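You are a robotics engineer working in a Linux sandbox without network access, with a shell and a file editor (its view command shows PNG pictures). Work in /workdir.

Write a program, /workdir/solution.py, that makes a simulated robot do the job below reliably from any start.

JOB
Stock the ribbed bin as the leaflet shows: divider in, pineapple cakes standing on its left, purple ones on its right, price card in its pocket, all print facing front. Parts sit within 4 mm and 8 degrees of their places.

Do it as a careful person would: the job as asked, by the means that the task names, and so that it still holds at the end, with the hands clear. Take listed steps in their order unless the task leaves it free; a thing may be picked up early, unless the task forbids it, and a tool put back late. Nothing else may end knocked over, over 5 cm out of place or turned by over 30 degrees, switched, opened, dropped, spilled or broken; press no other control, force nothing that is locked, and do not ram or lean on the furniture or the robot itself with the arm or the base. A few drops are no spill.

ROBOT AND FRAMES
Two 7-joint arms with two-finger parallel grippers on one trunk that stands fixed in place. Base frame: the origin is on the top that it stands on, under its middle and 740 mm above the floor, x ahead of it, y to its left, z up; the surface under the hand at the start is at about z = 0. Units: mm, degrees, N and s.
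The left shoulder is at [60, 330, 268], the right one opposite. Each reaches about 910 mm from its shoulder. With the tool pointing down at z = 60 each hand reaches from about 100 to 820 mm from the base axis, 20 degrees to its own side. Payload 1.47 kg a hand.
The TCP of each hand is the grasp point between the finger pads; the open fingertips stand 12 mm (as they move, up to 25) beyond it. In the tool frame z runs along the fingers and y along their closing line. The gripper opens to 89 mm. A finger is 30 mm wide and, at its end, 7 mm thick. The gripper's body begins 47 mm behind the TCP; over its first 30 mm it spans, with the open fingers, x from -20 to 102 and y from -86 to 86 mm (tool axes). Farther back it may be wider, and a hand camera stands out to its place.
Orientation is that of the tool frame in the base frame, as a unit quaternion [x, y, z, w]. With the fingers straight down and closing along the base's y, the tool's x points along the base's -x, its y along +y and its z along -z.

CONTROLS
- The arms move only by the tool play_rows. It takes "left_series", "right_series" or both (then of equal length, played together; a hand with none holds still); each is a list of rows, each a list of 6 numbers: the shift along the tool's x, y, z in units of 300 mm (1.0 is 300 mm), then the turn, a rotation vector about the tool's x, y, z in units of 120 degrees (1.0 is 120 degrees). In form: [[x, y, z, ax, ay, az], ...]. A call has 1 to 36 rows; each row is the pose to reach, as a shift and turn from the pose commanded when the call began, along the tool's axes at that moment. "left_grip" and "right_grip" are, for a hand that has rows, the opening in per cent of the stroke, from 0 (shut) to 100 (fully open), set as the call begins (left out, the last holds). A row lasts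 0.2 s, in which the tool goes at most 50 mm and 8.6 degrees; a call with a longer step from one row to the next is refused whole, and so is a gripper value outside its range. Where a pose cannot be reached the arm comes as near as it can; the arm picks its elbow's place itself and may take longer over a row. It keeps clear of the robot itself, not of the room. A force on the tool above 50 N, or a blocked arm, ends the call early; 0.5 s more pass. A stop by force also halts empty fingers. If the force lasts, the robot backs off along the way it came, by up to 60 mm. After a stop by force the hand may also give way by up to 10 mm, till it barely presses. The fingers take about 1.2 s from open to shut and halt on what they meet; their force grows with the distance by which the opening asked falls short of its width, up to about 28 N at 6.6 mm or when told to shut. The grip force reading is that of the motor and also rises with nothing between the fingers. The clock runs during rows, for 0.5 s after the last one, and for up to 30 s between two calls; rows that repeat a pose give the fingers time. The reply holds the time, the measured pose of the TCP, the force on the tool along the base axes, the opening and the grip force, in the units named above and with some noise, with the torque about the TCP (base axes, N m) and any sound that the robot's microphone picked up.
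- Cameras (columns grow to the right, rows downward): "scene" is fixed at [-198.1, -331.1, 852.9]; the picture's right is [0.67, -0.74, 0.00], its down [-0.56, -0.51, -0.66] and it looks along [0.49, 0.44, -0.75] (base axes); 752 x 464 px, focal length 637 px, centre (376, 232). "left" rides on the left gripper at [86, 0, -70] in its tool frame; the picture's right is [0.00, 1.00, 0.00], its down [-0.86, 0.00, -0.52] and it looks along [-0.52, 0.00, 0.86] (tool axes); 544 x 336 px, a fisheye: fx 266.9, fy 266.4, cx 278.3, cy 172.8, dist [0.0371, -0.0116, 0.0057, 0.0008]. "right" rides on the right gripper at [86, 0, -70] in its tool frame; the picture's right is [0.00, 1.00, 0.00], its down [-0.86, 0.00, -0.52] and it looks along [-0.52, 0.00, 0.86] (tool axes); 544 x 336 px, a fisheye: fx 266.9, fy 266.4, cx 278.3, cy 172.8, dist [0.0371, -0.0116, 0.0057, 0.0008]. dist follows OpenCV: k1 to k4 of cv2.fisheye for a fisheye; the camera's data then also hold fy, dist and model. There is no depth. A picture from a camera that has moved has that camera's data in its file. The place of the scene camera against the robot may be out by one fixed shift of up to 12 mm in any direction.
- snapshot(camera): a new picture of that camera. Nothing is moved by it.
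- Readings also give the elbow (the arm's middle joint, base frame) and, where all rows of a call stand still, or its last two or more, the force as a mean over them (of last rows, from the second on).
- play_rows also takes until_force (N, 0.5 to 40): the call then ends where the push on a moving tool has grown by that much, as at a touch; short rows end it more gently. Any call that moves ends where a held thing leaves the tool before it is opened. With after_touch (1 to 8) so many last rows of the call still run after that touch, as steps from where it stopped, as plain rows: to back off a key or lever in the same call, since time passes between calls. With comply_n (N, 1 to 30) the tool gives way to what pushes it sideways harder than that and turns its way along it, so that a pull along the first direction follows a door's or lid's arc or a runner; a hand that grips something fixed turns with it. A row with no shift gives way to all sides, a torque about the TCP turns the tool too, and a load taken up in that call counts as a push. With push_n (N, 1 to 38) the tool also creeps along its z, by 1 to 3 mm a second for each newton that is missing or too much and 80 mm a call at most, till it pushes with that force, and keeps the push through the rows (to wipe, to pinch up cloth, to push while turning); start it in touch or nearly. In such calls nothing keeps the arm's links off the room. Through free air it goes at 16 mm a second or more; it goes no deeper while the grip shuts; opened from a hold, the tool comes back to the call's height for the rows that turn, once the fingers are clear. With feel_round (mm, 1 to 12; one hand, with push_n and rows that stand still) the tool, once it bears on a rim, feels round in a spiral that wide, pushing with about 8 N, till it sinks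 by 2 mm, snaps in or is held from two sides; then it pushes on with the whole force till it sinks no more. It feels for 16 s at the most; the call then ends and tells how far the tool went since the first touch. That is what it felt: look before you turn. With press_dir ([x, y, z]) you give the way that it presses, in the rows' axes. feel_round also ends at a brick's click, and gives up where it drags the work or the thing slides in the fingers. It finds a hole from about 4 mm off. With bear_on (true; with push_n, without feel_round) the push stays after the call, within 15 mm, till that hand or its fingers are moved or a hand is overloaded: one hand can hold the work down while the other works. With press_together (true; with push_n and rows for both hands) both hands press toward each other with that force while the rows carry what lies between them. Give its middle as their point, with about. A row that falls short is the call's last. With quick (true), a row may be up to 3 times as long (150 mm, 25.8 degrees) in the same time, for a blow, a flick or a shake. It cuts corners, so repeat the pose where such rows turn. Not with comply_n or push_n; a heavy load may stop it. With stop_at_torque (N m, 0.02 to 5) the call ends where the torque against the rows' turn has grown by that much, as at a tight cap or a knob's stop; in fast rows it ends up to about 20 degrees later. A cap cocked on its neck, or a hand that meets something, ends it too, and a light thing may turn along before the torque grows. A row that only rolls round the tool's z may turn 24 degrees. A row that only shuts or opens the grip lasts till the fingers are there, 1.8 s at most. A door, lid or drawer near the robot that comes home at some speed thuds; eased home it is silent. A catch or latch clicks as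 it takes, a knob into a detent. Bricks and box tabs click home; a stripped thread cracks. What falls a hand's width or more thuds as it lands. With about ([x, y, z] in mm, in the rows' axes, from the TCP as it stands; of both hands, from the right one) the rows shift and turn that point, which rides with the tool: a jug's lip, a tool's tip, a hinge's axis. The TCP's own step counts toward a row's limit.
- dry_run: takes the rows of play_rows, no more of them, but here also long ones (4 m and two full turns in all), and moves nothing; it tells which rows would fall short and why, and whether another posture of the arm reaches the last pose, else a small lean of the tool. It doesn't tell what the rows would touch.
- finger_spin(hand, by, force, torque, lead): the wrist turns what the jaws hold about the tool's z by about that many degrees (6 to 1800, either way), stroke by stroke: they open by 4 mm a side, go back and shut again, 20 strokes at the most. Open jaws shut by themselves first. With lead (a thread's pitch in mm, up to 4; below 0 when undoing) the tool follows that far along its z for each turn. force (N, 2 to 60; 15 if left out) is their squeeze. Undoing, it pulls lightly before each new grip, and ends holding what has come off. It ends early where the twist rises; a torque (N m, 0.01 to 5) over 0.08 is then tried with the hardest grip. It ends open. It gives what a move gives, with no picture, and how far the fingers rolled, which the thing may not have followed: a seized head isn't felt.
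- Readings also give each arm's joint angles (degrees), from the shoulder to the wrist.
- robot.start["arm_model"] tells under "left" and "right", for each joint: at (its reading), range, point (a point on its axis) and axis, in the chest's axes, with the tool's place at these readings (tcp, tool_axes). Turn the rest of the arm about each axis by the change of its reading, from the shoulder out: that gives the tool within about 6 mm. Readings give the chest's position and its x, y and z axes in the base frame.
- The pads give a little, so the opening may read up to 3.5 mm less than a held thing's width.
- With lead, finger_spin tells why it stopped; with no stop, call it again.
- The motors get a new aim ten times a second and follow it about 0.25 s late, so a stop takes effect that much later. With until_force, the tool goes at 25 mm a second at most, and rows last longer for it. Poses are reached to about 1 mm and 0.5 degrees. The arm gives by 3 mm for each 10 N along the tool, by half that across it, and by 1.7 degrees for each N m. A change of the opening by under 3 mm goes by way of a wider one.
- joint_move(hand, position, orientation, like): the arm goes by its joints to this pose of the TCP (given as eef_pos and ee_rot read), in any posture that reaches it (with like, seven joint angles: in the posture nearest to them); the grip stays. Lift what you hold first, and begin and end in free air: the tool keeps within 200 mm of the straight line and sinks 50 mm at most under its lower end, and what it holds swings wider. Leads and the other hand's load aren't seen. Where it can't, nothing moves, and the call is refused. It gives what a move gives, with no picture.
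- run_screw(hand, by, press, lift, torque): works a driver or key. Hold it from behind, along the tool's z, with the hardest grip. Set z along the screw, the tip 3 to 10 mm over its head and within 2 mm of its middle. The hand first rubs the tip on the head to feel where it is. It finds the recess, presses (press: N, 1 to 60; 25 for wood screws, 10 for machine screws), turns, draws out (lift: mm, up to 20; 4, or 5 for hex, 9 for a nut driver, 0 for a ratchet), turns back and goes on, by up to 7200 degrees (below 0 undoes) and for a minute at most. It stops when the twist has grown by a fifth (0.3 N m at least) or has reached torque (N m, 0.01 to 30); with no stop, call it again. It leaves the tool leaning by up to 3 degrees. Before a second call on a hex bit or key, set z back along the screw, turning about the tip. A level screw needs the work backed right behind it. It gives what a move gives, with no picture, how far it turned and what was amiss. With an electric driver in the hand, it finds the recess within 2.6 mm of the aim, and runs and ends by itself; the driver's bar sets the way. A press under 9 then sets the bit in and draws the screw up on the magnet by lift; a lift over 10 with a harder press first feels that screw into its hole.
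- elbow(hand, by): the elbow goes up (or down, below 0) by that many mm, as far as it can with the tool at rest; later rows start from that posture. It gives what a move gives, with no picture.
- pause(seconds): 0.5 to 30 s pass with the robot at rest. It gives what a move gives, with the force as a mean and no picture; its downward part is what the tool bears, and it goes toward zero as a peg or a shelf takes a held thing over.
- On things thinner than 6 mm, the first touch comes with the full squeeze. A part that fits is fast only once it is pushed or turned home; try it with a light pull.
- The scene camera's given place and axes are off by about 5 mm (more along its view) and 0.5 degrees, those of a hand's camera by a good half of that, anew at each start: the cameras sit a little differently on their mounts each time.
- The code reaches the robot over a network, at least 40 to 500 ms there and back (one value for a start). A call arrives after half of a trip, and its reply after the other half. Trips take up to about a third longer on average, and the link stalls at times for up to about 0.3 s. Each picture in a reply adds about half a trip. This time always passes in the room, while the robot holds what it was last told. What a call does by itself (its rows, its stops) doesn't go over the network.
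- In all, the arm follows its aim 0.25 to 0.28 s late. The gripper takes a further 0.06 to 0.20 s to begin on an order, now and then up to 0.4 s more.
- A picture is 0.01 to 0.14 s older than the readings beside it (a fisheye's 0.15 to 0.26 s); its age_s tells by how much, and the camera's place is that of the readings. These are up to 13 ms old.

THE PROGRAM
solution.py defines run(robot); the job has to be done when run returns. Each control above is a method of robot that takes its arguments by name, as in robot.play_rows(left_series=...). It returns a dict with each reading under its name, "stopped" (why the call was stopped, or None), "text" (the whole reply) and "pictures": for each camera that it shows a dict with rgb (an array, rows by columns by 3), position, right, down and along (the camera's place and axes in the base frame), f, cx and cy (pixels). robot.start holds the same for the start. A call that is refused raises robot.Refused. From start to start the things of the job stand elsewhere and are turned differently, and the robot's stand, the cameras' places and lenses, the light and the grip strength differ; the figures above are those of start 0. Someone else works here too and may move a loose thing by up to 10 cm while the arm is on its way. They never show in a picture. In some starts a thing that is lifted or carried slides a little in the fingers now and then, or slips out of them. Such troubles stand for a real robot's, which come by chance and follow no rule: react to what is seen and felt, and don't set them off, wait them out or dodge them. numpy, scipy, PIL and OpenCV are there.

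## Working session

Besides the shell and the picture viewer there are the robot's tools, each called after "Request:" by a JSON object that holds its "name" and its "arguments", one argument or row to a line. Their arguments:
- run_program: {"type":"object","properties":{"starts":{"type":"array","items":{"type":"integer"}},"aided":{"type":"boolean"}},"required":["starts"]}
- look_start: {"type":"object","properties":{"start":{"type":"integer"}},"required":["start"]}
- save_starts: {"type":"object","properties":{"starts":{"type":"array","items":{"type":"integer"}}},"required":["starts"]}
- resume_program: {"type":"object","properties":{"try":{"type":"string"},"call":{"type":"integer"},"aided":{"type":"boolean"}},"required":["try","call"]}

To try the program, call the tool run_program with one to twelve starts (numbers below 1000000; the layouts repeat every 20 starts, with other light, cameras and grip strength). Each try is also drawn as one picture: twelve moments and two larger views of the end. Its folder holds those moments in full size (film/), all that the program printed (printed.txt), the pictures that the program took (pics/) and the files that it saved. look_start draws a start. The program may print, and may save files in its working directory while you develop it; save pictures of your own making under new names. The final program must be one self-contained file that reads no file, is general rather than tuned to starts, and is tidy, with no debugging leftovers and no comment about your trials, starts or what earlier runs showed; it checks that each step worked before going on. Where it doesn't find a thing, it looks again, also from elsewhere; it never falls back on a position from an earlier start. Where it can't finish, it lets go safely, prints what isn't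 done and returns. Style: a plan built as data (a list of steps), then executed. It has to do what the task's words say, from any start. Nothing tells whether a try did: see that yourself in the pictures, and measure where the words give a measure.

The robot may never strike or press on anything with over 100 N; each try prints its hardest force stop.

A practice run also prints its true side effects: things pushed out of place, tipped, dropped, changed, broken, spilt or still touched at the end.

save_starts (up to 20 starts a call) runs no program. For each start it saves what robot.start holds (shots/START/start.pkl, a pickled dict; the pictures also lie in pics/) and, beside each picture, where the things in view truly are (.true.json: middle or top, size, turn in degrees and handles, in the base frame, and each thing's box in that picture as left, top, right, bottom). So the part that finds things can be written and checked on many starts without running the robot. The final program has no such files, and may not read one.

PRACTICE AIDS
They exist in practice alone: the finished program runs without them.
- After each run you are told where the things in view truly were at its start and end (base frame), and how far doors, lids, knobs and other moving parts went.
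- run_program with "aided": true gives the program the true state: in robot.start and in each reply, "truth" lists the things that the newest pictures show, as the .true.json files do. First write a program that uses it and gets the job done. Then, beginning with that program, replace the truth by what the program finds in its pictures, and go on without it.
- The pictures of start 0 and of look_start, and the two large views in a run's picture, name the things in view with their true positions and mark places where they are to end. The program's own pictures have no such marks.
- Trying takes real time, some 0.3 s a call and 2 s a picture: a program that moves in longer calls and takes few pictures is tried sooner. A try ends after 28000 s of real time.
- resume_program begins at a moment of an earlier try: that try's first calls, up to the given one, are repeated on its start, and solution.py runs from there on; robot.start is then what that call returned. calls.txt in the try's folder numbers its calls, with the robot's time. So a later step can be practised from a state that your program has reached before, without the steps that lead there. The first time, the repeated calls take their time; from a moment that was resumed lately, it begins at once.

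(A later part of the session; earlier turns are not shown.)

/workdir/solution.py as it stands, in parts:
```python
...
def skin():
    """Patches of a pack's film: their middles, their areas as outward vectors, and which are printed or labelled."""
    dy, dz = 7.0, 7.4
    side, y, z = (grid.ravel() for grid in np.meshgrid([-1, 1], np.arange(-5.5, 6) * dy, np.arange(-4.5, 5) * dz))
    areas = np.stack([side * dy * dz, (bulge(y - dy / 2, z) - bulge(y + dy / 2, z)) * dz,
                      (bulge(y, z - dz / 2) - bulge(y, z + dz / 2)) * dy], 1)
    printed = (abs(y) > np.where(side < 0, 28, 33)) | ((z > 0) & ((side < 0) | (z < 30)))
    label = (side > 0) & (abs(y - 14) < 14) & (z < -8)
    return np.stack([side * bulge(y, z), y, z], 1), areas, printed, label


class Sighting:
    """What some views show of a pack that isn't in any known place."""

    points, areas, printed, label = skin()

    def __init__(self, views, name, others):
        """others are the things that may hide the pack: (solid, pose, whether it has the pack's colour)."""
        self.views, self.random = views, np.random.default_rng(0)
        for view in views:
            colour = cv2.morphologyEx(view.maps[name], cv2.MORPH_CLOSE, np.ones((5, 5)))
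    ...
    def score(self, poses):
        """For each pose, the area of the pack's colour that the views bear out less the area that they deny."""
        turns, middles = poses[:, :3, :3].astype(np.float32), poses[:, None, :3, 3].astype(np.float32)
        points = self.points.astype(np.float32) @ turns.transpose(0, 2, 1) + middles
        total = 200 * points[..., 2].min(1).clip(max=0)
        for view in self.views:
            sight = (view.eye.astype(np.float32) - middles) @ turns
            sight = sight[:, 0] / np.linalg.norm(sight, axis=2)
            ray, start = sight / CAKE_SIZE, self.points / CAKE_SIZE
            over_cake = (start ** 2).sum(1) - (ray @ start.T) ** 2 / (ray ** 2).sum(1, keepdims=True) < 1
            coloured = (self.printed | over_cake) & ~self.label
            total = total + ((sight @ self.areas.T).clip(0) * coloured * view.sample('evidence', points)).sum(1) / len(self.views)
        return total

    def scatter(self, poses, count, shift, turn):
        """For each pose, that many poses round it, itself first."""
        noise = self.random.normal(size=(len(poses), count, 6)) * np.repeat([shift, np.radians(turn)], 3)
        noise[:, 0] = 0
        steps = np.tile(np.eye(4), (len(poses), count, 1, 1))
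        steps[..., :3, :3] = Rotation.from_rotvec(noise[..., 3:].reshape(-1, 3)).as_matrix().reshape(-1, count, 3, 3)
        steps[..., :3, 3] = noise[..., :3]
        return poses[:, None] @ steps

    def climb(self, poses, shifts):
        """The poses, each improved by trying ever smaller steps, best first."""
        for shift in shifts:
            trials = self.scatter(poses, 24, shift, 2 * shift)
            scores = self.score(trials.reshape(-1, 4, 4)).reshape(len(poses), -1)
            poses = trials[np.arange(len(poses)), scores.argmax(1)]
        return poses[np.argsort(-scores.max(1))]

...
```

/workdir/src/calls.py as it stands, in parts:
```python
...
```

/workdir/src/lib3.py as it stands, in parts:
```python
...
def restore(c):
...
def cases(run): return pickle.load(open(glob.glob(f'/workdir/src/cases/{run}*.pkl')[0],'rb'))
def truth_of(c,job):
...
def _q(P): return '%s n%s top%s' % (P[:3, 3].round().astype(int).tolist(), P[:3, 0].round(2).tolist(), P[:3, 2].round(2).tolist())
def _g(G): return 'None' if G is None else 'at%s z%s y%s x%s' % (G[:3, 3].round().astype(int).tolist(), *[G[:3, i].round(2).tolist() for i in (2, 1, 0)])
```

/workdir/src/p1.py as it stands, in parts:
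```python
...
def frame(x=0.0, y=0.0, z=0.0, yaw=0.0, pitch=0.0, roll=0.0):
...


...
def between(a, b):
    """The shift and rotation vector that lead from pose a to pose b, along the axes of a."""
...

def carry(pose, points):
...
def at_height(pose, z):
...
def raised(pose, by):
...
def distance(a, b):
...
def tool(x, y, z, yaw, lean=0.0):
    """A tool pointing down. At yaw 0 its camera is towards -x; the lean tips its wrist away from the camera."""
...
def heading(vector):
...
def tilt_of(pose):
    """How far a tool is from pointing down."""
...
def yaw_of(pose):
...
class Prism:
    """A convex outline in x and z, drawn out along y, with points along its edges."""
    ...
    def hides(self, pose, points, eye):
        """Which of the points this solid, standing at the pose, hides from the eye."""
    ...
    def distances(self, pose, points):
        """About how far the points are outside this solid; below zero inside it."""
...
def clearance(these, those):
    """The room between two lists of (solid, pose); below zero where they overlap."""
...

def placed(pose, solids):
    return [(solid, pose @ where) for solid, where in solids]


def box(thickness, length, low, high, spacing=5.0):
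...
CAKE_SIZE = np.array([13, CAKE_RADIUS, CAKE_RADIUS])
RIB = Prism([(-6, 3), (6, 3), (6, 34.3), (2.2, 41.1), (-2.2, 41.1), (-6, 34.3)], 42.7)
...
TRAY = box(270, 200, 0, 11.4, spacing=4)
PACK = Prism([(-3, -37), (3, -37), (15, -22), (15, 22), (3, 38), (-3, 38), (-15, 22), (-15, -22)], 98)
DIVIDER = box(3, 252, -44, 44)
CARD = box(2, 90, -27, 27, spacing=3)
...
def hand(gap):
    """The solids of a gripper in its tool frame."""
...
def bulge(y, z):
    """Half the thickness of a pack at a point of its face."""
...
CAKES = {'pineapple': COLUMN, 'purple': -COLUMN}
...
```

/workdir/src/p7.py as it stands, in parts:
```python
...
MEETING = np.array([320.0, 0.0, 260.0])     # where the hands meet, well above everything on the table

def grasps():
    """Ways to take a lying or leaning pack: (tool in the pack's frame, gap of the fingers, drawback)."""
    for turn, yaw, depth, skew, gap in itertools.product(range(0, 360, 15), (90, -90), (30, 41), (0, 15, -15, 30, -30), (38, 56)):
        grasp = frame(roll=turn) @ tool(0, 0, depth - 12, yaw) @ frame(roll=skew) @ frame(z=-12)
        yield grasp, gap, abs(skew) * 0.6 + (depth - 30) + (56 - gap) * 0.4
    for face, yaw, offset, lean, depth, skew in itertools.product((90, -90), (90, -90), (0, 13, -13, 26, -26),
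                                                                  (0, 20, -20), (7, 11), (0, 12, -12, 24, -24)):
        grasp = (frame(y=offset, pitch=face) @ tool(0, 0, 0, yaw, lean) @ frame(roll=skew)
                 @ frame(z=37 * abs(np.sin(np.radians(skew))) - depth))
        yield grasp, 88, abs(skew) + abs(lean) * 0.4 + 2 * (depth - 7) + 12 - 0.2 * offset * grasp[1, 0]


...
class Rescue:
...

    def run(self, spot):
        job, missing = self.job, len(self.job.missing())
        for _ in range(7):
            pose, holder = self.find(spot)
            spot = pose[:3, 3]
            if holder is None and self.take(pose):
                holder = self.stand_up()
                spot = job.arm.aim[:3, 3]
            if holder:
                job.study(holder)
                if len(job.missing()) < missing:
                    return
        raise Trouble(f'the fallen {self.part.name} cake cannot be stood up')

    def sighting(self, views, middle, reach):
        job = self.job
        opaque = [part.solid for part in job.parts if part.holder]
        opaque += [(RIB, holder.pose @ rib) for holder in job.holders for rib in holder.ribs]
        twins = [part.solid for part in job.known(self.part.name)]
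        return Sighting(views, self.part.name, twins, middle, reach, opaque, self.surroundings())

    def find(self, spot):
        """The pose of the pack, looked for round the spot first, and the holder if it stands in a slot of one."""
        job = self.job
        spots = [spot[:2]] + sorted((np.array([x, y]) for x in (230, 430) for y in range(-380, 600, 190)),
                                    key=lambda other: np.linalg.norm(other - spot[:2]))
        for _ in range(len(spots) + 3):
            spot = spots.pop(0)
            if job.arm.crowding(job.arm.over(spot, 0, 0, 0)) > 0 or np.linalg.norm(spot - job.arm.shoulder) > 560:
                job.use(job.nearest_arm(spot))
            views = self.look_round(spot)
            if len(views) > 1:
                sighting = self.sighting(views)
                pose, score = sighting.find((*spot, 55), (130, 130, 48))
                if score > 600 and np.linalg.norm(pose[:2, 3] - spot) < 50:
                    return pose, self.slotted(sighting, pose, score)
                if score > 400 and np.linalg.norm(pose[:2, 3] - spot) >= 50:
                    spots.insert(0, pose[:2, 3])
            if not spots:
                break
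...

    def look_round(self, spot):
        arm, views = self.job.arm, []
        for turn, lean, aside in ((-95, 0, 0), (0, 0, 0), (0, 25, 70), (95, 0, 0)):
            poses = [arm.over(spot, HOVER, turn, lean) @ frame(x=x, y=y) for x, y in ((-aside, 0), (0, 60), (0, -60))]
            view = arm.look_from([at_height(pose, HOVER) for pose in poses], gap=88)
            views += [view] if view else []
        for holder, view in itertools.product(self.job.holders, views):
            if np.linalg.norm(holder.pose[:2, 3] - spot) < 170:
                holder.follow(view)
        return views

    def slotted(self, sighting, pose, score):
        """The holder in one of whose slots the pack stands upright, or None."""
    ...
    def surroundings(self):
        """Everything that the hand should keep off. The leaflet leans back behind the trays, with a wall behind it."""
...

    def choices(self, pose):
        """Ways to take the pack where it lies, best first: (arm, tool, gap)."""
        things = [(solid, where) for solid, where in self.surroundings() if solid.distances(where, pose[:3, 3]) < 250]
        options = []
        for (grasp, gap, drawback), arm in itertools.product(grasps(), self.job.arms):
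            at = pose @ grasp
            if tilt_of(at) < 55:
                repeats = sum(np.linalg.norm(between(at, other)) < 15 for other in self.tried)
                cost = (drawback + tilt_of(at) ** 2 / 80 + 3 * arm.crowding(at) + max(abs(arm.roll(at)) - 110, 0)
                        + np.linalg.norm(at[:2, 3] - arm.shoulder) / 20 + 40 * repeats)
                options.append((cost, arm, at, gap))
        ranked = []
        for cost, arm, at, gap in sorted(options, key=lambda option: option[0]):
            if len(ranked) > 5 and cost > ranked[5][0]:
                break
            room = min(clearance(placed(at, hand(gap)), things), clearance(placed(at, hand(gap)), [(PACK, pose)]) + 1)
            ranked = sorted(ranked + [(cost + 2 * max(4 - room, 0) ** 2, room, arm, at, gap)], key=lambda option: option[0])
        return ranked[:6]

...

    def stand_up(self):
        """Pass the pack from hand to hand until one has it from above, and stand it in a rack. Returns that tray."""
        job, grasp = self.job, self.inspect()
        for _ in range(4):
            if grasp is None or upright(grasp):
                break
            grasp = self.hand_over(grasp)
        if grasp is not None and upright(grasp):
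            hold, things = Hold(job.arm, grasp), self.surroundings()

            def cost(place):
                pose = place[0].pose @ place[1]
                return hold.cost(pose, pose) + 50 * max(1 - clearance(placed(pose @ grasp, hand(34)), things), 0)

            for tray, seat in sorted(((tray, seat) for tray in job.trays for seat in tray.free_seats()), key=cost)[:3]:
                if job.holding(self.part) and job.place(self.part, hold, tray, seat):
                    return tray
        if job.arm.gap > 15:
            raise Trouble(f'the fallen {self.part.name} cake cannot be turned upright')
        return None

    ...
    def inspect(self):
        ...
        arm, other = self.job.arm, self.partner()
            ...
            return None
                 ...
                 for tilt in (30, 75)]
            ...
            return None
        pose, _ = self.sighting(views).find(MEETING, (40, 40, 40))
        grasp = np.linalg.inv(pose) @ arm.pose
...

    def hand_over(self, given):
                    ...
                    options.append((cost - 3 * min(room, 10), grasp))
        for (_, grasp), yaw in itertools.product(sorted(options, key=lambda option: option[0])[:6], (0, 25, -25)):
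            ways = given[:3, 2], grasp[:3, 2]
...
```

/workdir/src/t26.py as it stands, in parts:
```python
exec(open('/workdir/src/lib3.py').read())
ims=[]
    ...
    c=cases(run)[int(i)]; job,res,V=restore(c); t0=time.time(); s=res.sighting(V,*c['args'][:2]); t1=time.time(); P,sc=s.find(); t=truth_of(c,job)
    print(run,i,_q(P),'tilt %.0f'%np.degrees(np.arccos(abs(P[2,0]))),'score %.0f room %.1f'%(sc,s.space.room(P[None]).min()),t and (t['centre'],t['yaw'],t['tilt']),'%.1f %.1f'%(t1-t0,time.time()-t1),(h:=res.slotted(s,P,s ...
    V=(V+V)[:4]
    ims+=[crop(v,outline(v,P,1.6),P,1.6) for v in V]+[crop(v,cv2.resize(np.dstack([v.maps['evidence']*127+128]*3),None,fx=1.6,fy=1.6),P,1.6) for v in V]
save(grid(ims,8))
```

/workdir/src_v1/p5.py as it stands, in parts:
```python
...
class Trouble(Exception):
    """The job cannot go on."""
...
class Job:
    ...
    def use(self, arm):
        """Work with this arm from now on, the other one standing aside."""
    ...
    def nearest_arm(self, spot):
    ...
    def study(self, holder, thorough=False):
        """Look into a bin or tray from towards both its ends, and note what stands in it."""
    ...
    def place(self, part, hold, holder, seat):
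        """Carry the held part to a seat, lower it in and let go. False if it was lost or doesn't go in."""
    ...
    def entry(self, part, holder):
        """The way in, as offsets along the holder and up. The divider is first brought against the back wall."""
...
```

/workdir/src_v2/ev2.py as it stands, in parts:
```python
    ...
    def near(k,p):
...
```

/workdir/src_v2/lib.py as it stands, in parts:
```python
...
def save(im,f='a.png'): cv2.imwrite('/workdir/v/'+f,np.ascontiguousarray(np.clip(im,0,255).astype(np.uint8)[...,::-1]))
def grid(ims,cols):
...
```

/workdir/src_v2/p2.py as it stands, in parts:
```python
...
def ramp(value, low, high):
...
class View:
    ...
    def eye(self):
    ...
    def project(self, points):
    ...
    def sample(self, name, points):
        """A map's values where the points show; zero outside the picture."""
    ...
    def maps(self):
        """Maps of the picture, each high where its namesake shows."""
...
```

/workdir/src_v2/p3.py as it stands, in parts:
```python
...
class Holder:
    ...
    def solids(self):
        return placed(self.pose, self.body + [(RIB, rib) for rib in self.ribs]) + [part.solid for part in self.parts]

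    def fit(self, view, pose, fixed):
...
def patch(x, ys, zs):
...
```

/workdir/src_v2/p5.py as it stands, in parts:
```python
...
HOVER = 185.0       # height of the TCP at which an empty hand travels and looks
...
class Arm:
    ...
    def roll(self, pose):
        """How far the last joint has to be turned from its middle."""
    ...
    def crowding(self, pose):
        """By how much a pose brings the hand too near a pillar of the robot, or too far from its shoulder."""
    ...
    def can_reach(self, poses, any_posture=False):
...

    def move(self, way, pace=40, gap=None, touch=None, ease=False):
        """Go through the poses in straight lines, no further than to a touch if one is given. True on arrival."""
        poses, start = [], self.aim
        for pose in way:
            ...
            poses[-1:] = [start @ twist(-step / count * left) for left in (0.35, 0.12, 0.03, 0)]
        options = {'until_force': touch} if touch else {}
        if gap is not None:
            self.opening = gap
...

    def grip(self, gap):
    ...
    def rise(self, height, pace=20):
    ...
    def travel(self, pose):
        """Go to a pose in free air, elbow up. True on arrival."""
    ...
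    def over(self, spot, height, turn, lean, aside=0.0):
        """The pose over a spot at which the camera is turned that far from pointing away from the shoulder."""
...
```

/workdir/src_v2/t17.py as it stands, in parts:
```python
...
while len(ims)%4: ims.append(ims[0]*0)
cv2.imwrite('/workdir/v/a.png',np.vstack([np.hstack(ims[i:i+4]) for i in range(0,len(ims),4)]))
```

```bash
cd /workdir/src; cat > p4.py <<'E'


# ---------------------------------------------------------------- finding a fallen pack

def skin():
    """Patches of a pack's film: their middles, their areas as outward vectors, and which are printed or labelled."""
    dy, dz = 7.0, 7.4
    side, y, z = (grid.ravel() for grid in np.meshgrid([-1, 1], np.arange(-5.5, 6) * dy, np.arange(-4.5, 5) * dz))
    areas = np.stack([side * dy * dz, (bulge(y - dy / 2, z) - bulge(y + dy / 2, z)) * dz,
                      (bulge(y, z - dz / 2) - bulge(y, z + dz / 2)) * dy], 1)
    inked = (abs(y) > np.where(side < 0, 28, 33)) | ((z > 0) & ((side < 0) | (z < 30)))
    label = (side > 0) & (abs(y - 14) < 14) & (z < -8)
    return np.stack([side * bulge(y, z), y, z], 1), areas, inked, label


def lattice(middle, reach, cell):
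    steps = [np.arange(at - far, at + far + 1, cell) for at, far in zip(middle, reach)]
    return np.stack(np.meshgrid(*steps, indexing='ij'), -1)


class Space:
    """The room that solids leave round a point, tabled on a grid."""

    cell = 5.0
    core = np.array(patch(0, np.linspace(-46, 46, 9), np.linspace(-35, 35, 7)))

    def __init__(self, solids, middle, reach):
        self.grid = lattice(middle, reach, self.cell)
        self.distances = np.full(self.grid.shape[:3], 50.0)
        for solid, pose in near(solids, middle, np.linalg.norm(reach)):
            self.distances = np.minimum(self.distances, solid.distances(pose, self.grid))

    def hidden(self, solids, eye):
        """A table of what the solids hide from the eye."""
        return sum((solid.hides(pose, self.grid, eye) for solid, pose in solids), 0 * self.distances).clip(max=1)

    def read(self, table, points):
        cells = np.moveaxis((points - self.grid[0, 0, 0]) / self.cell, -1, 0)
        return map_coordinates(table, cells, order=1, mode='nearest')

    def room(self, poses):
        """For each pose of a pack, the room round each point of its core; below zero where it is in a solid."""
        points = self.core @ poses[..., :3, :3].swapaxes(-1, -2) + poses[..., None, :3, 3]
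        return self.read(self.distances, points) - bulge(*self.core.T[1:])


class Sighting:
    """What some views show of a pack that isn't in any known place."""

    points, areas, inked, label = skin()

    def __init__(self, views, name, holders, solids, places):
        """Its middle is looked for among the places, and it cannot lie inside any of the solids."""
        self.views, self.random = views, np.random.default_rng(0)
        parts = [part for holder in holders for part in holder.parts]
        for view in views:
            colour = cv2.morphologyEx(view.maps[name], cv2.MORPH_CLOSE, np.ones((5, 5)))
            evidence = 2 * colour - 1 + (1 - colour) * view.maps['dark']
            for twin in (part for part in parts if part.name == name):
                outline = cv2.convexHull(np.int32(view.project(carry(twin.pose, PACK.corners * 1.05))))
                covered = cv2.fillConvexPoly(np.zeros(colour.shape, np.uint8), outline, 1) > 0
                evidence[covered] = evidence[covered].clip(max=0)
            view.maps['evidence'] = cv2.GaussianBlur(evidence, (0, 0), 1.5)
            view.maps['blob'] = np.sqrt(cv2.blur(evidence.clip(0), (25, 25)).clip(0))
        colour = sum(view.sample('blob', places) for view in views)
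        self.seeds = places.reshape(-1, 3)[np.argsort(-colour.ravel())[:200]]
        self.space = Space(solids, self.seeds[0], (90, 90, 90))
        opaque = [part.solid for part in parts] + [(RIB, holder.pose @ rib) for holder in holders for rib in holder.ribs]
        self.hidden = [self.space.hidden(near(opaque, self.seeds[0], 150), view.eye) for view in views]

    def score(self, poses):
        """For each pose, the area of the pack's colour that the views bear out less the area that they deny."""
        turns, middles = poses[:, :3, :3].astype(np.float32), poses[:, None, :3, 3].astype(np.float32)
        points = self.points.astype(np.float32) @ turns.transpose(0, 2, 1) + middles
        total = 10 * (self.space.room(poses) + 3).clip(max=0).sum(1)
        for view, hidden in zip(self.views, self.hidden):
            sight = ((view.eye.astype(np.float32) - middles) @ turns)[:, 0]
            far = np.linalg.norm(sight, axis=1)
            sight /= far[:, None]
            ray, start = sight / CAKE_SIZE, self.points / CAKE_SIZE
            over_cake = (start ** 2).sum(1) - (ray @ start.T) ** 2 / (ray ** 2).sum(1, keepdims=True) < 1
            evidence = view.sample('evidence', points)
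            borne, denied = evidence.clip(0), evidence.clip(max=0) * (1 - self.space.read(hidden, points))
            gain = np.where((self.inked | over_cake) & ~self.label, borne + denied, 0.7 * borne + 0.15 * denied)
            total += ((sight @ self.areas.T).clip(0) * gain).sum(1) * (230 / far) ** 2 / len(self.views)
        return total

    def scatter(self, poses, count, shift, turn):
        """For each pose, that many poses round it, itself first."""
        noise = self.random.normal(size=(len(poses), count, 6)) * np.repeat([shift, np.radians(turn)], 3)
        noise[:, 0] = 0
        steps = np.tile(np.eye(4), (len(poses), count, 1, 1))
        steps[..., :3, :3] = Rotation.from_rotvec(noise[..., 3:].reshape(-1, 3)).as_matrix().reshape(-1, count, 3, 3)
        steps[..., :3, 3] = noise[..., :3]
        return poses[:, None] @ steps

    def climb(self, poses, shifts):
        """The poses, each improved by trying ever smaller steps, best first."""
        for shift in shifts:
            trials = self.scatter(poses, 24, shift, 2 * shift)
            scores = self.score(trials.reshape(-1, 4, 4)).reshape(len(poses), -1)
            poses = trials[np.arange(len(poses)), scores.argmax(1)]
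        return poses[np.argsort(-scores.max(1))]

    def find(self):
        """The likeliest pose of the pack, and its score."""
        poses = self.scatter(np.array([frame(*point) for point in self.seeds]), 20, 0, 120).reshape(-1, 4, 4)
        poses = self.climb(poses[np.argsort(-self.score(poses))[:40]], np.geomspace(7, 3, 6))
        turns = [frame(yaw=yaw, roll=roll) for yaw in (0, 180) for roll in (0, 90, 180, 270)]
        poses = self.climb((poses[:4, None] @ turns).reshape(-1, 4, 4), np.geomspace(4, 1.5, 6))
        poses = self.climb(poses[:6], np.geomspace(2, 0.4, 12))
        return poses[0], self.score(poses[:1])[0]
E
python - <<'E'
s=open('p1.py').read()
s=s.replace('''def placed(pose, solids):''','''def near(solids, point, reach):
    return [(solid, pose) for solid, pose in solids if solid.distances(pose, point) < reach]


def placed(pose, solids):''')
open('p1.py','w').write(s)
s=open('p5.py').read()
s=s.replace('''    def move(self, way, pace=40, gap=None, touch=None, ease=False):
        """Go through the poses in straight lines, no further than to a touch if one is given. True on arrival."""
''','''    def move(self, way, pace=40, gap=None, touch=None, press=None, ease=False):
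        """Go through the poses in straight lines, up to a touch or pressing down if so told. True on arrival."""
''').replace('''        options = {'until_force': touch} if touch else {}
''','''        options = {name: force for name, force in (('until_force', touch), ('push_n', press)) if force}
''')
open('p5.py','w').write(s)
s=open('p7.py').read()
a=s.index('    def run(self, spot)'); b=s.index('    def look_round(')
s=s[:a]+'''    def run(self, spot):
        job, missing = self.job, len(self.job.missing())
        for _ in range(8):
            pose, holder = self.find(spot)
            spot = pose[:3, 3]
            if holder is None and self.get(pose):
                holder = self.stand_up()
            if holder:
                job.study(holder)
                if len(job.missing()) < missing:
                    return
            spot = job.arm.aim[:3, 3]
        raise Trouble(f'the fallen {self.part.name} cake cannot be stood up')

    def sighting(self, views, middle, reach):
        return Sighting(views, self.part.name, self.job.holders, self.surroundings(), lattice(middle, reach, 8))

    def find(self, spot):
        """The pose of the pack, looked for round the spot first, and the holder if it stands in a slot of one."""
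        job = self.job
        spots = [spot[:2]] + sorted((np.array([x, y]) for x in (230, 430) for y in range(-380, 600, 190)),
                                    key=lambda other: np.linalg.norm(other - spot[:2]))
        for _ in range(len(spots) + 3):
            spot = spots.pop(0)
            if job.arm.crowding(job.arm.over(spot, 0, 0, 0)) > 0 or np.linalg.norm(spot - job.arm.shoulder) > 560:
                job.use(job.nearest_arm(spot))
            views = self.look_round(spot)
            if len(views) > 1:
                sighting = self.sighting(views, (*spot, 55), (130, 130, 48))
                pose, score = sighting.find()
                if score > 600 and np.linalg.norm(pose[:2, 3] - spot) < 50:
                    return pose, self.slotted(sighting, pose, score)
                if score > 400 and np.linalg.norm(pose[:2, 3] - spot) >= 50:
                    spots.insert(0, pose[:2, 3])
            if not spots:
                break
        raise Trouble(f'the fallen {self.part.name} cake is not to be seen')

'''+s[b:]
a=s.index('    def choices('); b=s.index('    def stand_up(')
s=s[:a]+'''    def get(self, pose):
        """Pick the pack up, or else slide it to where there is more room. True if it hangs in the hand."""
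        choices = self.choices(pose)
        if len(self.tried) % 3 < 2 and any(self.take(*choice) for room, *choice in choices if room > 0):
            return self.job.arm.gap > 15 and self.job.arm.opening == 0
        if any(self.slide(*choice) for choice in self.slides(pose)):
            self.tried = []
            return False
        if any(self.take(*choice) for room, *choice in choices if room > -4):
            return self.job.arm.gap > 15 and self.job.arm.opening == 0
        raise Trouble(f'the fallen {self.part.name} cake is out of reach')

    def strain(self, arm, poses):
        """How awkward some poses are for an arm."""
        return max(30 * arm.crowding(pose) + max(abs(arm.roll(pose)) - 110, 0) + tilt_of(pose) ** 2 / 80
                   + np.linalg.norm(pose[:2, 3] - arm.shoulder) / 20 for pose in poses)

    def choices(self, pose):
        """Ways to take the pack where it lies, best first: (room for the hand, arm, way in, gap)."""
        things, options, ranked = near(self.surroundings(), pose[:3, 3], 250), [], []
        for (grasp, gap, drawback), arm in itertools.product(grasps(), self.job.arms):
            way = [pose @ grasp @ frame(z=-back) for back in (45, 0)]
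            if tilt_of(way[1]) < 55:
                repeats = sum(np.linalg.norm(between(way[1], other)) < 15 for other in self.tried)
                options.append((drawback + self.strain(arm, way) + 40 * repeats, arm, way, gap))
        for cost, arm, way, gap in sorted(options, key=first):
            if cost > 250 or len(ranked) > 5 and cost > ranked[5][0]:
                break
            room = min(clearance(placed(way[0], hand(gap)) + placed(way[1], hand(gap)), things),
                       clearance(placed(way[1], hand(gap)), [(PACK, pose)]) + 2)
            ranked = sorted(ranked + [(cost + 5 * max(4 - room, 0) ** 2, room, arm, way, gap)], key=first)
        return [choice for _, *choice in ranked[:6]]

    def approach(self, arm, way, gap):
        """Bring a hand over the start of a way. False if the arm cannot follow that way."""
        self.job.use(arm)
        above = at_height(way[0], max(HOVER, way[0][2, 3]) + 15)
        if not (arm.can_reach([above, *way], any_posture=True) and arm.travel(above) and arm.can_reach(way)):
            return False
        arm.grip(gap)
        return True

    def take(self, arm, way, gap):
        """Try to lift the pack. False if the arm cannot get there."""
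        if not self.approach(arm, way, gap):
            return False
        self.tried.append(way[1])
        if arm.move(way[:1], pace=5, touch=5):
            arm.move(way[1:], pace=2, touch=4)
        if distance(arm.pose, way[1]) < 9:
            arm.grip(0)
            arm.move([raised(arm.aim, 15)] * 5, pace=5)
            if arm.gap > 15 and np.linalg.norm(arm.force) < 3:
                arm.rise(HOVER + 35)
                return True
            arm.move([raised(arm.aim, -15)], pace=2, touch=4)
            arm.grip(gap)
        arm.move([arm.aim @ frame(z=-30)], pace=15)
        arm.rise(HOVER + 15)
        return True

    def slides(self, pose):
        """Ways to slide the pack to where the fingers would fit round its edges, shortest first: (arm, way)."""
        things = near(self.surroundings(), pose[:3, 3], 450)
        heights = carry(pose, Sighting.points)[:, 2]
        middle, space = frame(*pose[:3, 3], heading(pose[:, 1])), Space(things, pose[:3, 3], (260, 260, 45))
        least = min(space.room(pose).min(), 0) - 2
        for length, turn in sorted(itertools.product(range(0, 211, 30), (0, 45, -45, 90, -90)),
                                   key=lambda move: move[0] + 2 * abs(move[1])):
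            shares = np.linspace(0, 1, 9)
            paths = np.array([[middle @ frame(*frame(yaw=way)[:2, 0] * length * share, 0, turn * share) for share in shares]
                              for way in range(0, 360 if length else 1, 5)])
            rooms = space.room(paths @ np.linalg.inv(middle) @ pose).min(2)
            for index in np.argsort(-rooms.clip(max=15).sum(1))[:8]:
                path = paths[index]
                ends = [at_height(path[-1], heights.min() + 22) @ tool(0, 0, 0, yaw) for yaw in (0, 180)]
                if rooms[index].min() < least or not any(
                        self.strain(arm, [end]) < 60 and clearance(placed(end, hand(88)), things) > 10
                        for end in ends for arm in self.job.arms):
                    continue
                options = [(self.strain(arm, way), arm, way) for arm in self.job.arms for yaw in (0, 90, 180, 270)
                           for way in [[at_height(step, heights.max() + 18) @ tool(0, 0, 0, yaw) for step in path]]]
                for strain, arm, way in sorted(options, key=first):
                    if strain < 100 and all(clearance(placed(step, hand(16)), things) > 4 for step in way):
                        yield arm, way

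    def slide(self, arm, way):
        """Press the fingertips on the pack and draw it along. False if the arm cannot get there."""
        if not self.approach(arm, way, 16):
            return False
        arm.move([raised(way[0], 20)], pace=15, ease=True)
        arm.move([raised(way[0], -20)], pace=2, touch=2)
        arm.move([at_height(step, arm.aim[2, 3]) for step in way], pace=6, press=3)
        arm.rise(HOVER)
        return True

'''+s[b:]
s=s.replace("pose, _ = self.sighting(views).find(MEETING, (40, 40, 40))","pose, _ = self.sighting(views, MEETING, (40, 40, 40)).find()")
s=s.replace("sorted(options, key=lambda option: option[0])[:6]","sorted(options, key=first)[:6]")
s=s.replace('''def grasps():''','''def first(entry):
    return entry[0]


def grasps():''')
open('p7.py','w').write(s)
E
cat > t27.py <<'E'
exec(open('/workdir/src/lib3.py').read())
for run,i in [a.split(':') for a in sys.argv[1:]]:
    c=cases(run)[int(i)]; job,res,V=restore(c); s=res.sighting(V,*c['args'][:2]); P,sc=s.find(); t=truth_of(c,job); t0=time.time()
    print(run,i,_q(P),'score %.0f'%sc)
    C=res.choices(P); t1=time.time()
    for room,arm,way,gap in C[:2]: print('   room %.1f'%room,arm.hand,gap,'tilt %.0f'%tilt_of(way[1]),_g(np.linalg.inv(P)@way[1]))
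    for arm,way in itertools.islice(res.slides(P),2): print('   slide',arm.hand,way[0][:3,3].round(),round(yaw_of(way[0])),way[-1][:3,3].round(),round(yaw_of(way[-1])))
    print('   %.1f %.1f s'%(t1-t0,time.time()-t1))
E
python t27.py 021_start410:0 021_start411:0 021_start412:0 021_start413:0
```

```text
021_start410 0 [258, -66, 21] n[0.09, -0.54, -0.84] top[0.13, -0.83, 0.54] score 3211
   room -3.1 right 38 tilt 29 at[-6, -7, 27] z[0.5, 0.22, -0.84] y[0.87, -0.13, 0.48] x[-0.0, 0.97, 0.26]
   room -3.1 right 38 tilt 29 at[-6, -7, 27] z[0.5, 0.22, -0.84] y[-0.87, 0.13, -0.48] x[-0.0, -0.97, -0.26]
   8.7 2.6 s
021_start411 0 [309, 115, 108] n[0.99, 0.14, -0.05] top[0.13, -0.71, 0.69] score 2330
   room 9.8 left 56 tilt 3 at[0, 21, 21] z[-0.0, -0.71, -0.71] y[-1.0, 0.0, -0.0] x[-0.0, -0.71, 0.71]
   room 5.5 left 56 tilt 14 at[0, 26, 15] z[0.0, -0.87, -0.5] y[-1.0, 0.0, -0.0] x[-0.0, -0.5, 0.87]
   slide left [309. 115. 177.] 95 [253.  94. 177.] 95
   slide left [309. 115. 177.] -175 [253.  94. 177.] -175
   0.4 1.7 s
021_start412 0 [303, 253, 24] n[0.01, -0.46, 0.89] top[-0.04, 0.89, 0.46] score 2259
   room -4.6 left 38 tilt 33 at[6, 0, 28] z[-0.5, -0.0, -0.87] y[0.87, 0.0, -0.5] x[-0.0, 1.0, -0.0]
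   room -4.8 left 56 tilt 34 at[6, 10, 38] z[-0.5, -0.22, -0.84] y[0.87, -0.13, -0.48] x[-0.0, 0.97, -0.26]
   8.4 2.9 s
021_start413 0 [371, 3, 55] n[-0.96, -0.08, 0.27] top[0.04, -0.99, -0.17] score 1443
   room 1.4 left 56 tilt 15 at[6, -38, -10] z[-0.5, 0.84, 0.22] y[0.87, 0.48, 0.13] x[-0.0, -0.26, 0.97]
   room 1.4 right 56 tilt 15 at[6, -38, -10] z[-0.5, 0.84, 0.22] y[-0.87, -0.48, -0.13] x[-0.0, 0.26, -0.97]
   10.7 2.7 s
```

```bash
cd /workdir/src; python calls.py 021_start412 172 292 | grep -v look_round | grep -v ok_round | cut -c1-170 | head -60
```

```text
174 g.take.travel l t267 [296.7, 337.2, 199.9] yaw -179 F [-0.4, -0.2, -0.7] gap 88.3  
175 g.take.can_reach dry_run every row is in reach
176 g.take.move l t272 [295.9, 338.3, 88.7] yaw -179 F [-0.7, 0.1, 0.8] gap 56.2  
177 g.take.move l t274 [297.6, 333.2, 84.2] yaw -179 F [-0.4, 0.3, 2.1] gap 56.2 row 4 (left hand): the force on the tool changed by as much as w 
178 g.take.move l t275 [294.7, 359.4, 114.8] yaw -179 F [0.5, 0.7, 0.4] gap 56.2  
179 g.take.rise.move l t277 [294.7, 359.3, 199.4] yaw -179 F [-0.4, 0.0, 0.3] gap 56.2  
192 g.take.travel l t300 [299.2, 312.3, 199.7] yaw -175 F [0.1, -0.7, -0.5] gap 88.7  
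193 g.take.can_reach dry_run every row is in reach
194 g.take.move l t304 [297.9, 313.0, 95.3] yaw -175 F [0.0, 0.0, -0.2] gap 56.6  
195 g.take.move l t306 [299.7, 304.2, 83.4] yaw -175 F [-0.2, 0.3, 0.7] gap 56.6 row 6 (left hand): the force on the tool changed by as much as w 
196 g.take.move l t307 [298.7, 326.6, 116.5] yaw -175 F [-0.6, -0.5, -0.3] gap 56.6  
197 g.take.rise.move l t310 [298.4, 327.0, 199.8] yaw -175 F [0.4, 0.2, -0.7] gap 56.6  
210 g.take.travel l t331 [297.7, 323.7, 199.9] yaw 2 F [0.4, 0.1, -0.1] gap 88.5  
211 g.take.can_reach dry_run every row is in reach
212 g.take.move l t336 [297.1, 326.1, 98.0] yaw 2 F [0.4, -0.2, -0.4] gap 37.8  
213 g.take.move l t338 [299.3, 310.6, 79.6] yaw 2 F [1.0, -1.3, 1.5] gap 37.8 row 8 (left hand): the force on the tool changed by as much as w 
214 g.take.move l t340 [296.0, 334.1, 112.0] yaw 2 F [-0.2, 0.0, -0.2] gap 37.8  
215 g.take.rise.move l t342 [297.2, 333.2, 200.2] yaw 2 F [0.4, 0.2, 0.2] gap 37.8  
228 g.take.travel l t370 [299.7, 314.6, 199.7] yaw -177 F [0.3, 1.0, 0.0] gap 87.6  
229 g.take.can_reach dry_run every row is in reach
230 g.take.move l t375 [299.2, 315.1, 94.3] yaw -177 F [0.6, -0.1, 0.0] gap 55.6  
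231 g.take.move l t376 [299.4, 306.9, 83.5] yaw -177 F [0.2, -0.1, 1.2] gap 55.6 row 5 (left hand): the force on the tool changed by as much as w 
232 g.take.move l t378 [299.9, 330.9, 116.2] yaw -177 F [0.1, -0.6, -0.4] gap 55.6  
233 g.take.rise.move l t380 [298.7, 330.9, 199.8] yaw -177 F [-1.0, -0.4, -0.1] gap 55.6  
246 g.take.travel l t404 [325.4, 322.4, 199.6] yaw 173 F [-0.2, 1.1, 0.0] gap 87.8  
247 g.take.can_reach dry_run every row is in reach
248 g.take.move l t408 [325.4, 322.6, 98.4] yaw 173 F [0.2, -0.3, 0.4] gap 55.5  
249 g.take.move l t410 [321.8, 311.7, 82.3] yaw 173 F [-0.5, -1.3, 0.4] gap 55.5 row 7 (left hand): the force on the tool changed by as much as w 
250 g.take.move l t412 [328.9, 334.7, 114.8] yaw 173 F [0.3, 0.0, 0.0] gap 55.5  
251 g.take.rise.move l t414 [329.8, 334.2, 201.1] yaw 173 F [0.4, 0.1, -0.4] gap 55.5  
264 g.take.travel l t435 [298.5, 324.0, 199.2] yaw 2 F [0.5, -0.3, 0.2] gap 87.7  
265 g.take.can_reach dry_run every row is in reach
266 g.take.move l t440 [296.0, 324.1, 98.2] yaw 2 F [-0.3, -0.2, 0.3] gap 37.7  
267 g.take.move l t442 [298.8, 310.2, 79.9] yaw 2 F [-1.2, 0.1, 1.1] gap 37.1 row 8 (left hand): the force on the tool changed by as much as w 
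268 g.take.move l t444 [297.8, 333.8, 111.1] yaw 2 F [0.0, 1.0, -0.2] gap 37.7  
269 g.take.rise.move l t446 [296.9, 333.9, 199.0] yaw 2 F [0.2, 0.2, 1.2] gap 37.7  
282 g.take.travel l t472 [298.8, 315.0, 199.8] yaw -177 F [0.9, -0.2, 0.6] gap 88.0  
283 g.take.can_reach dry_run every row is in reach
284 g.take.move l t477 [299.1, 314.2, 93.5] yaw -177 F [-0.2, 0.2, 1.0] gap 56.1  
285 g.take.move l t478 [299.4, 306.3, 82.9] yaw -177 F [-0.6, -0.5, 1.2] gap 55.4 row 6 (left hand): the force on the tool changed by as much as w 
286 g.take.move l t479 [297.1, 329.3, 114.6] yaw -177 F [0.0, -0.9, 0.8] gap 56.2  
287 g.take.rise.move l t482 [298.2, 330.4, 199.9] yaw -176 F [-0.6, 0.4, -0.5] gap 56.2  
288 withdraw.rise.move r t483 [369.8, -450.1, 269.9] yaw 160 F [0.4, 0.0, 0.3] gap 34.2  
289 withdraw.rise.move l t484 [298.2, 330.4, 199.8] yaw -176 F [-0.2, -0.4, -0.1] gap 56.2  
290 withdraw.travel l t486 [310.4, 560.4, 270.6] yaw -140 F [0.1, 0.2, -0.1] gap 56.2  
```

```bash
cd /workdir/src; python - <<'E'
s=open('p1.py').read()
s=s.replace('''PACK = Prism([(-3, -37), (3, -37), (15, -22), (15, 22), (3, 38), (-3, 38), (-15, 22), (-15, -22)], 98)
''','''PILLOW = [(-3, -37), (3, -37), (15, -22), (15, 22), (3, 38), (-3, 38), (-15, 22), (-15, -22)]
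PACK = Prism(PILLOW, 98)
PACK_BODY = [(Prism(PILLOW, 56), frame()), (box(4, 96, -37, 37), frame())]
''')
open('p1.py','w').write(s)
s=open('p3.py').read()
s=s.replace('''        return placed(self.pose, self.body + [(RIB, rib) for rib in self.ribs]) + [part.solid for part in self.parts]
''','''        parts = [placed(part.pose, PACK_BODY) if part.name in CAKES else [part.solid] for part in self.parts]
        return sum(parts, placed(self.pose, self.body + [(RIB, rib) for rib in self.ribs]))
''')
open('p3.py','w').write(s)
s=open('p7.py').read()
s=s.replace("[(PACK, pose)]) + 2)","placed(pose, PACK_BODY)) + 2)").replace("(0, 15, -15, 30, -30), (38, 56)","(0, 15, -15, 30, -30, 45, -45), (38, 56)")
s=s.replace("least = min(space.room(pose).min(), 0) - 2","least = min(space.room(pose).min(), 0) - 6")
open('p7.py','w').write(s)
E
cat >> t27.py <<'E'
    things=near(res.surroundings(),P[:3,3],250)
    for room,arm,way,gap in C[:1]:
        for w in way:
            print('     ',sorted([(round(clearance(placed(w,hand(gap)),[t]),1),np.ptp(t[0].corners,axis=0).round().tolist()) for t in things])[:3],round(clearance(placed(w,hand(gap)),placed(P,PACK_BODY)),1))
E
python t27.py 021_start410:0 021_start412:0 021_start413:0
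```

```text
021_start410 0 [258, -66, 21] n[0.08, -0.54, -0.84] top[0.13, -0.83, 0.55] score 3206
   room -2.3 right 38 tilt 29 at[-6, -7, 27] z[0.5, 0.22, -0.84] y[0.87, -0.13, 0.48] x[-0.0, 0.97, 0.26]
   room -2.3 right 38 tilt 29 at[-6, -7, 27] z[0.5, 0.22, -0.84] y[-0.87, 0.13, -0.48] x[-0.0, -0.97, -0.26]
   11.6 6.4 s
      [(np.float64(3.4), [30.0, 56.0, 75.0]), (np.float64(5.5), [12.0, 43.0, 38.0]), (np.float64(11.2), [12.0, 43.0, 38.0])] 9.3
      [(np.float64(-2.3), [270.0, 200.0, 11.0]), (np.float64(-1.4), [12.0, 43.0, 38.0]), (np.float64(1.2), [30.0, 56.0, 75.0])] -4.3
021_start412 0 [303, 254, 25] n[0.02, -0.47, 0.88] top[-0.03, 0.88, 0.47] score 2278
   room -5.1 left 38 tilt 32 at[6, 0, 28] z[-0.5, -0.0, -0.87] y[0.87, 0.0, -0.5] x[-0.0, 1.0, -0.0]
   room -5.2 left 56 tilt 34 at[6, 10, 38] z[-0.5, -0.22, -0.84] y[0.87, -0.13, -0.48] x[-0.0, 0.97, -0.26]
   9.8 3.7 s
      [(np.float64(2.7), [12.0, 43.0, 38.0]), (np.float64(9.7), [12.0, 43.0, 38.0]), (np.float64(21.2), [30.0, 56.0, 75.0])] 14.7
      [(np.float64(-5.1), [12.0, 43.0, 38.0]), (np.float64(0.3), [270.0, 200.0, 11.0]), (np.float64(4.3), [30.0, 56.0, 75.0])] -4.3
021_start413 0 [371, 3, 55] n[-0.96, -0.08, 0.27] top[0.04, -0.99, -0.17] score 1443
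   room 1.4 left 56 tilt 15 at[6, -38, -10] z[-0.5, 0.84, 0.22] y[0.87, 0.48, 0.13] x[-0.0, -0.26, 0.97]
   room 1.4 right 56 tilt 15 at[6, -38, -10] z[-0.5, 0.84, 0.22] y[-0.87, -0.48, -0.13] x[-0.0, 0.26, -0.97]
   13.0 3.9 s
      [(np.float64(28.5), [3.0, 252.0, 88.0]), (np.float64(39.0), [258.0, 3.0, 105.0]), (np.float64(44.1), [4.0, 96.0, 74.0])] 14.3
      [(np.float64(1.4), [30.0, 56.0, 75.0]), (np.float64(1.8), [4.0, 96.0, 74.0]), (np.float64(20.1), [12.0, 43.0, 38.0])] 4.8
```

```bash
cd /workdir/src; cat > t28.py <<'E'
exec(open('/workdir/src/lib3.py').read())
import matplotlib; matplotlib.use('Agg'); import matplotlib.pyplot as plt
fig,ax=plt.subplots(1,len(sys.argv)-1,figsize=(16,8),squeeze=False)
for a,(run,i) in zip(ax[0],[a.split(':') for a in sys.argv[1:]]):
    c=cases(run)[int(i)]; job,res,V=restore(c); s=res.sighting(V,*c['args'][:2]); P,sc=s.find()
    things=near(res.surroundings(),P[:3,3],450); sp=Space(things,P[:3,3],(260,260,45))
    g=lattice((0,0,0),(200,200,0),4)[:,:,0]; Ps=np.tile(P,(*g.shape[:2],1,1)); Ps[...,:3,3]+=g
    r=sp.room(Ps).min(-1); im=a.imshow(r.T,origin='lower',extent=[P[0,3]-200,P[0,3]+200,P[1,3]-200,P[1,3]+200],vmin=-20,vmax=5)
    for so,w in things+placed(P,PACK_BODY):
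        if len(so.points)>40: q=carry(w,so.points); a.plot(q[:,0],q[:,1],'r.',ms=1)
    a.set_xlim(P[0,3]-230,P[0,3]+230); a.set_ylim(P[1,3]-200,P[1,3]+200)
plt.colorbar(im); plt.tight_layout(); plt.savefig('/workdir/v/a.png',dpi=90)
E
python t28.py 021_start410:0 021_start412:0
```

```text
Traceback (most recent call last):
  File "/workdir/src/t28.py", line 2, in <module>
    import matplotlib; matplotlib.use('Agg'); import matplotlib.pyplot as plt
    ^^^^^^^^^^^^^^^^^
ModuleNotFoundError: No module named 'matplotlib'
```

View /workdir/v/a.png

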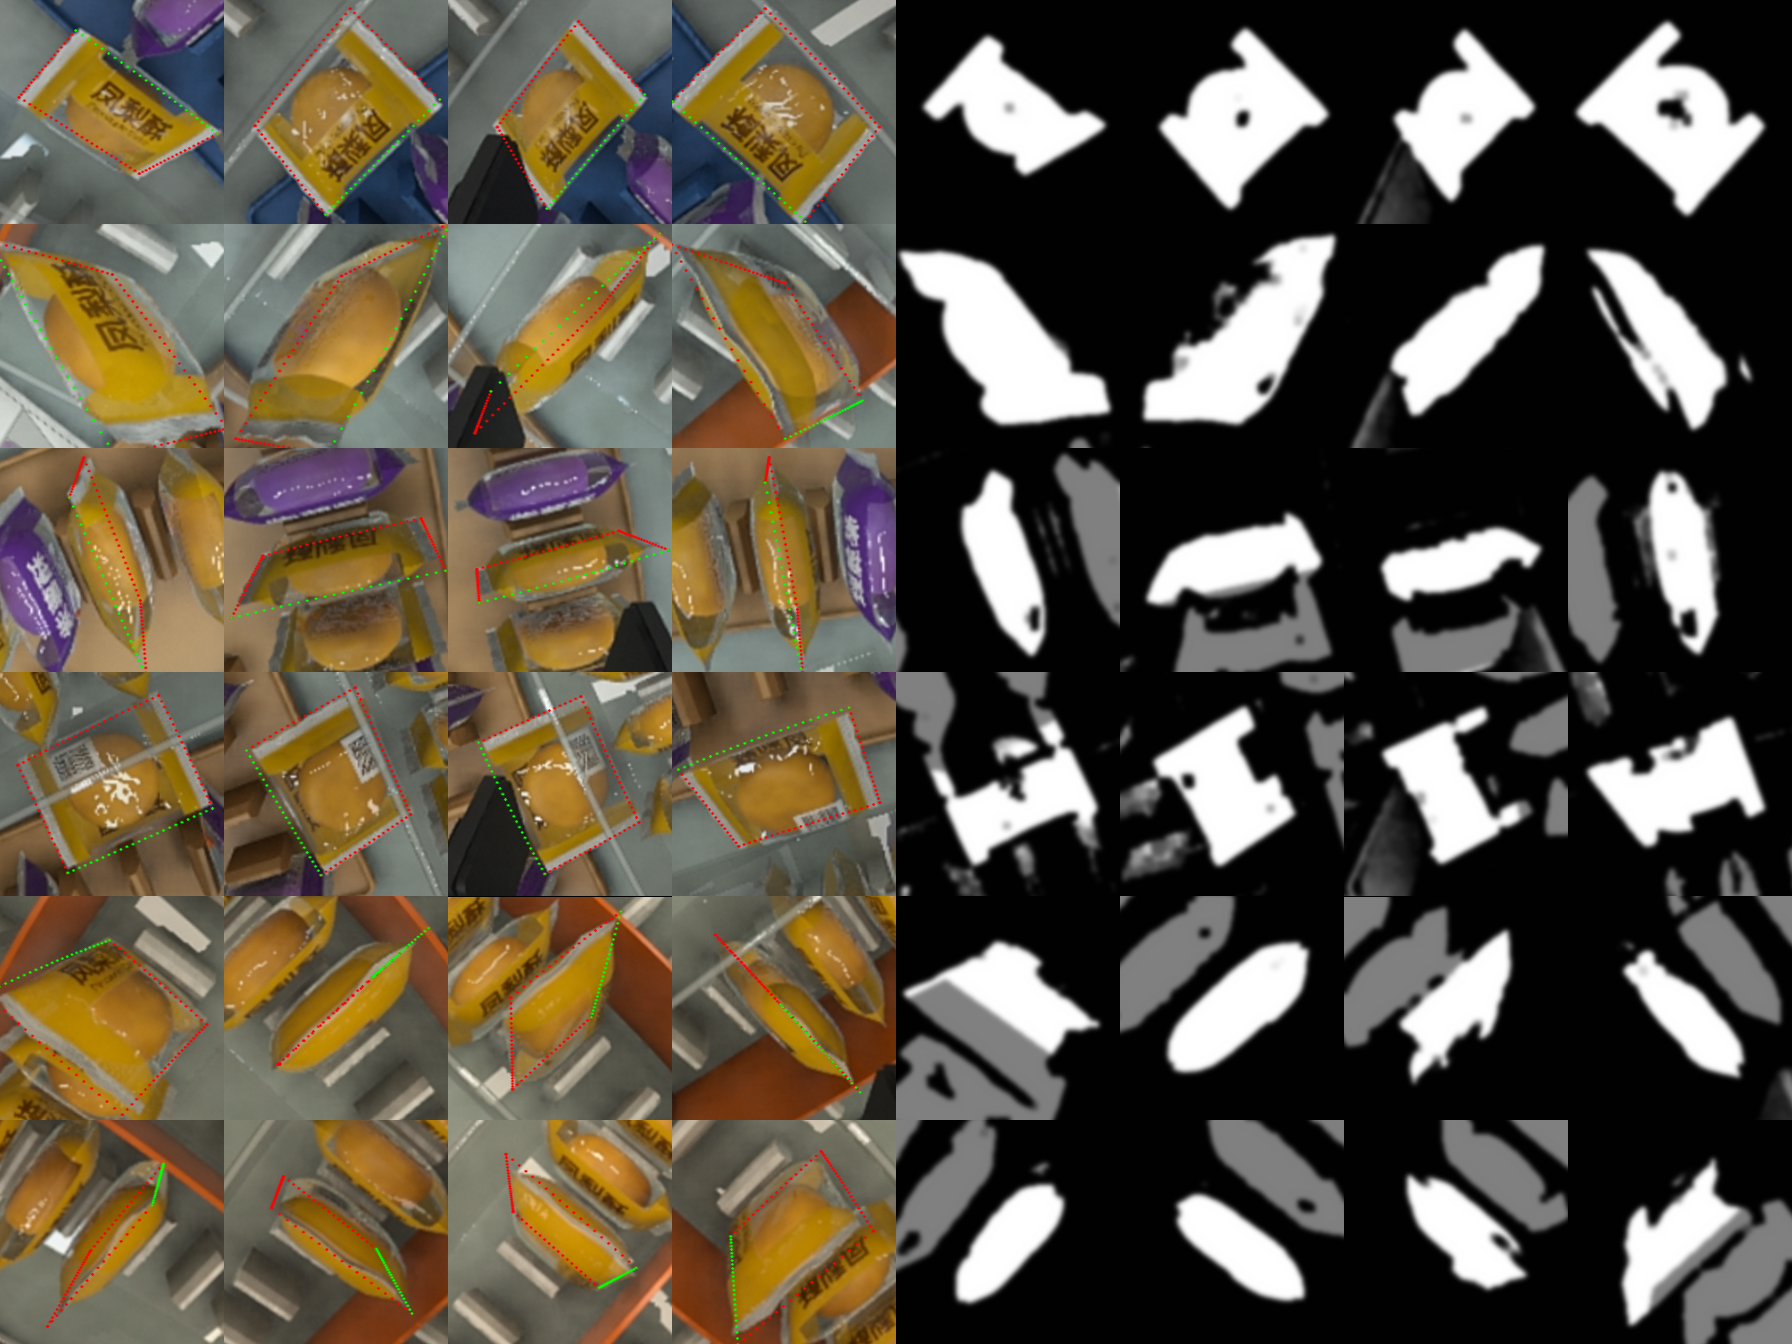

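```bash
cd /workdir/src; cat > t28.py <<'E'
exec(open('/workdir/src/lib3.py').read())
ims=[]
for run,i in [a.split(':') for a in sys.argv[1:]]:
    c=cases(run)[int(i)]; job,res,V=restore(c); s=res.sighting(V,*c['args'][:2]); P,sc=s.find()
    things=near(res.surroundings(),P[:3,3],450); sp=Space(things,P[:3,3],(260,260,45))
    g=lattice((0,0,0),(220,150,0),2)[:,:,0]; Ps=np.tile(P,(*g.shape[:2],1,1)); Ps[...,:3,3]+=g
    r=sp.room(Ps).min(-1).T[::-1]; im=cv2.resize(np.dstack([np.uint8(ramp(r,-20,5)*255)]*3),None,fx=3,fy=3,interpolation=0)
    im[cv2.resize(np.uint8(r>min(sp.room(P).min(),0)-6),None,fx=3,fy=3,interpolation=0)>0,2]=0
    for so,w in things+placed(P,PACK_BODY):
        for q in carry(w,so.points)-P[:3,3]: cv2.circle(im,(int((q[0]+220)*1.5),int((150-q[1])*1.5)),1,(255,0,0),-1)
    ims.append(im)
save(grid(ims,2))
E
python t28.py 021_start410:0 021_start412:0
```

```text
(no output)
```

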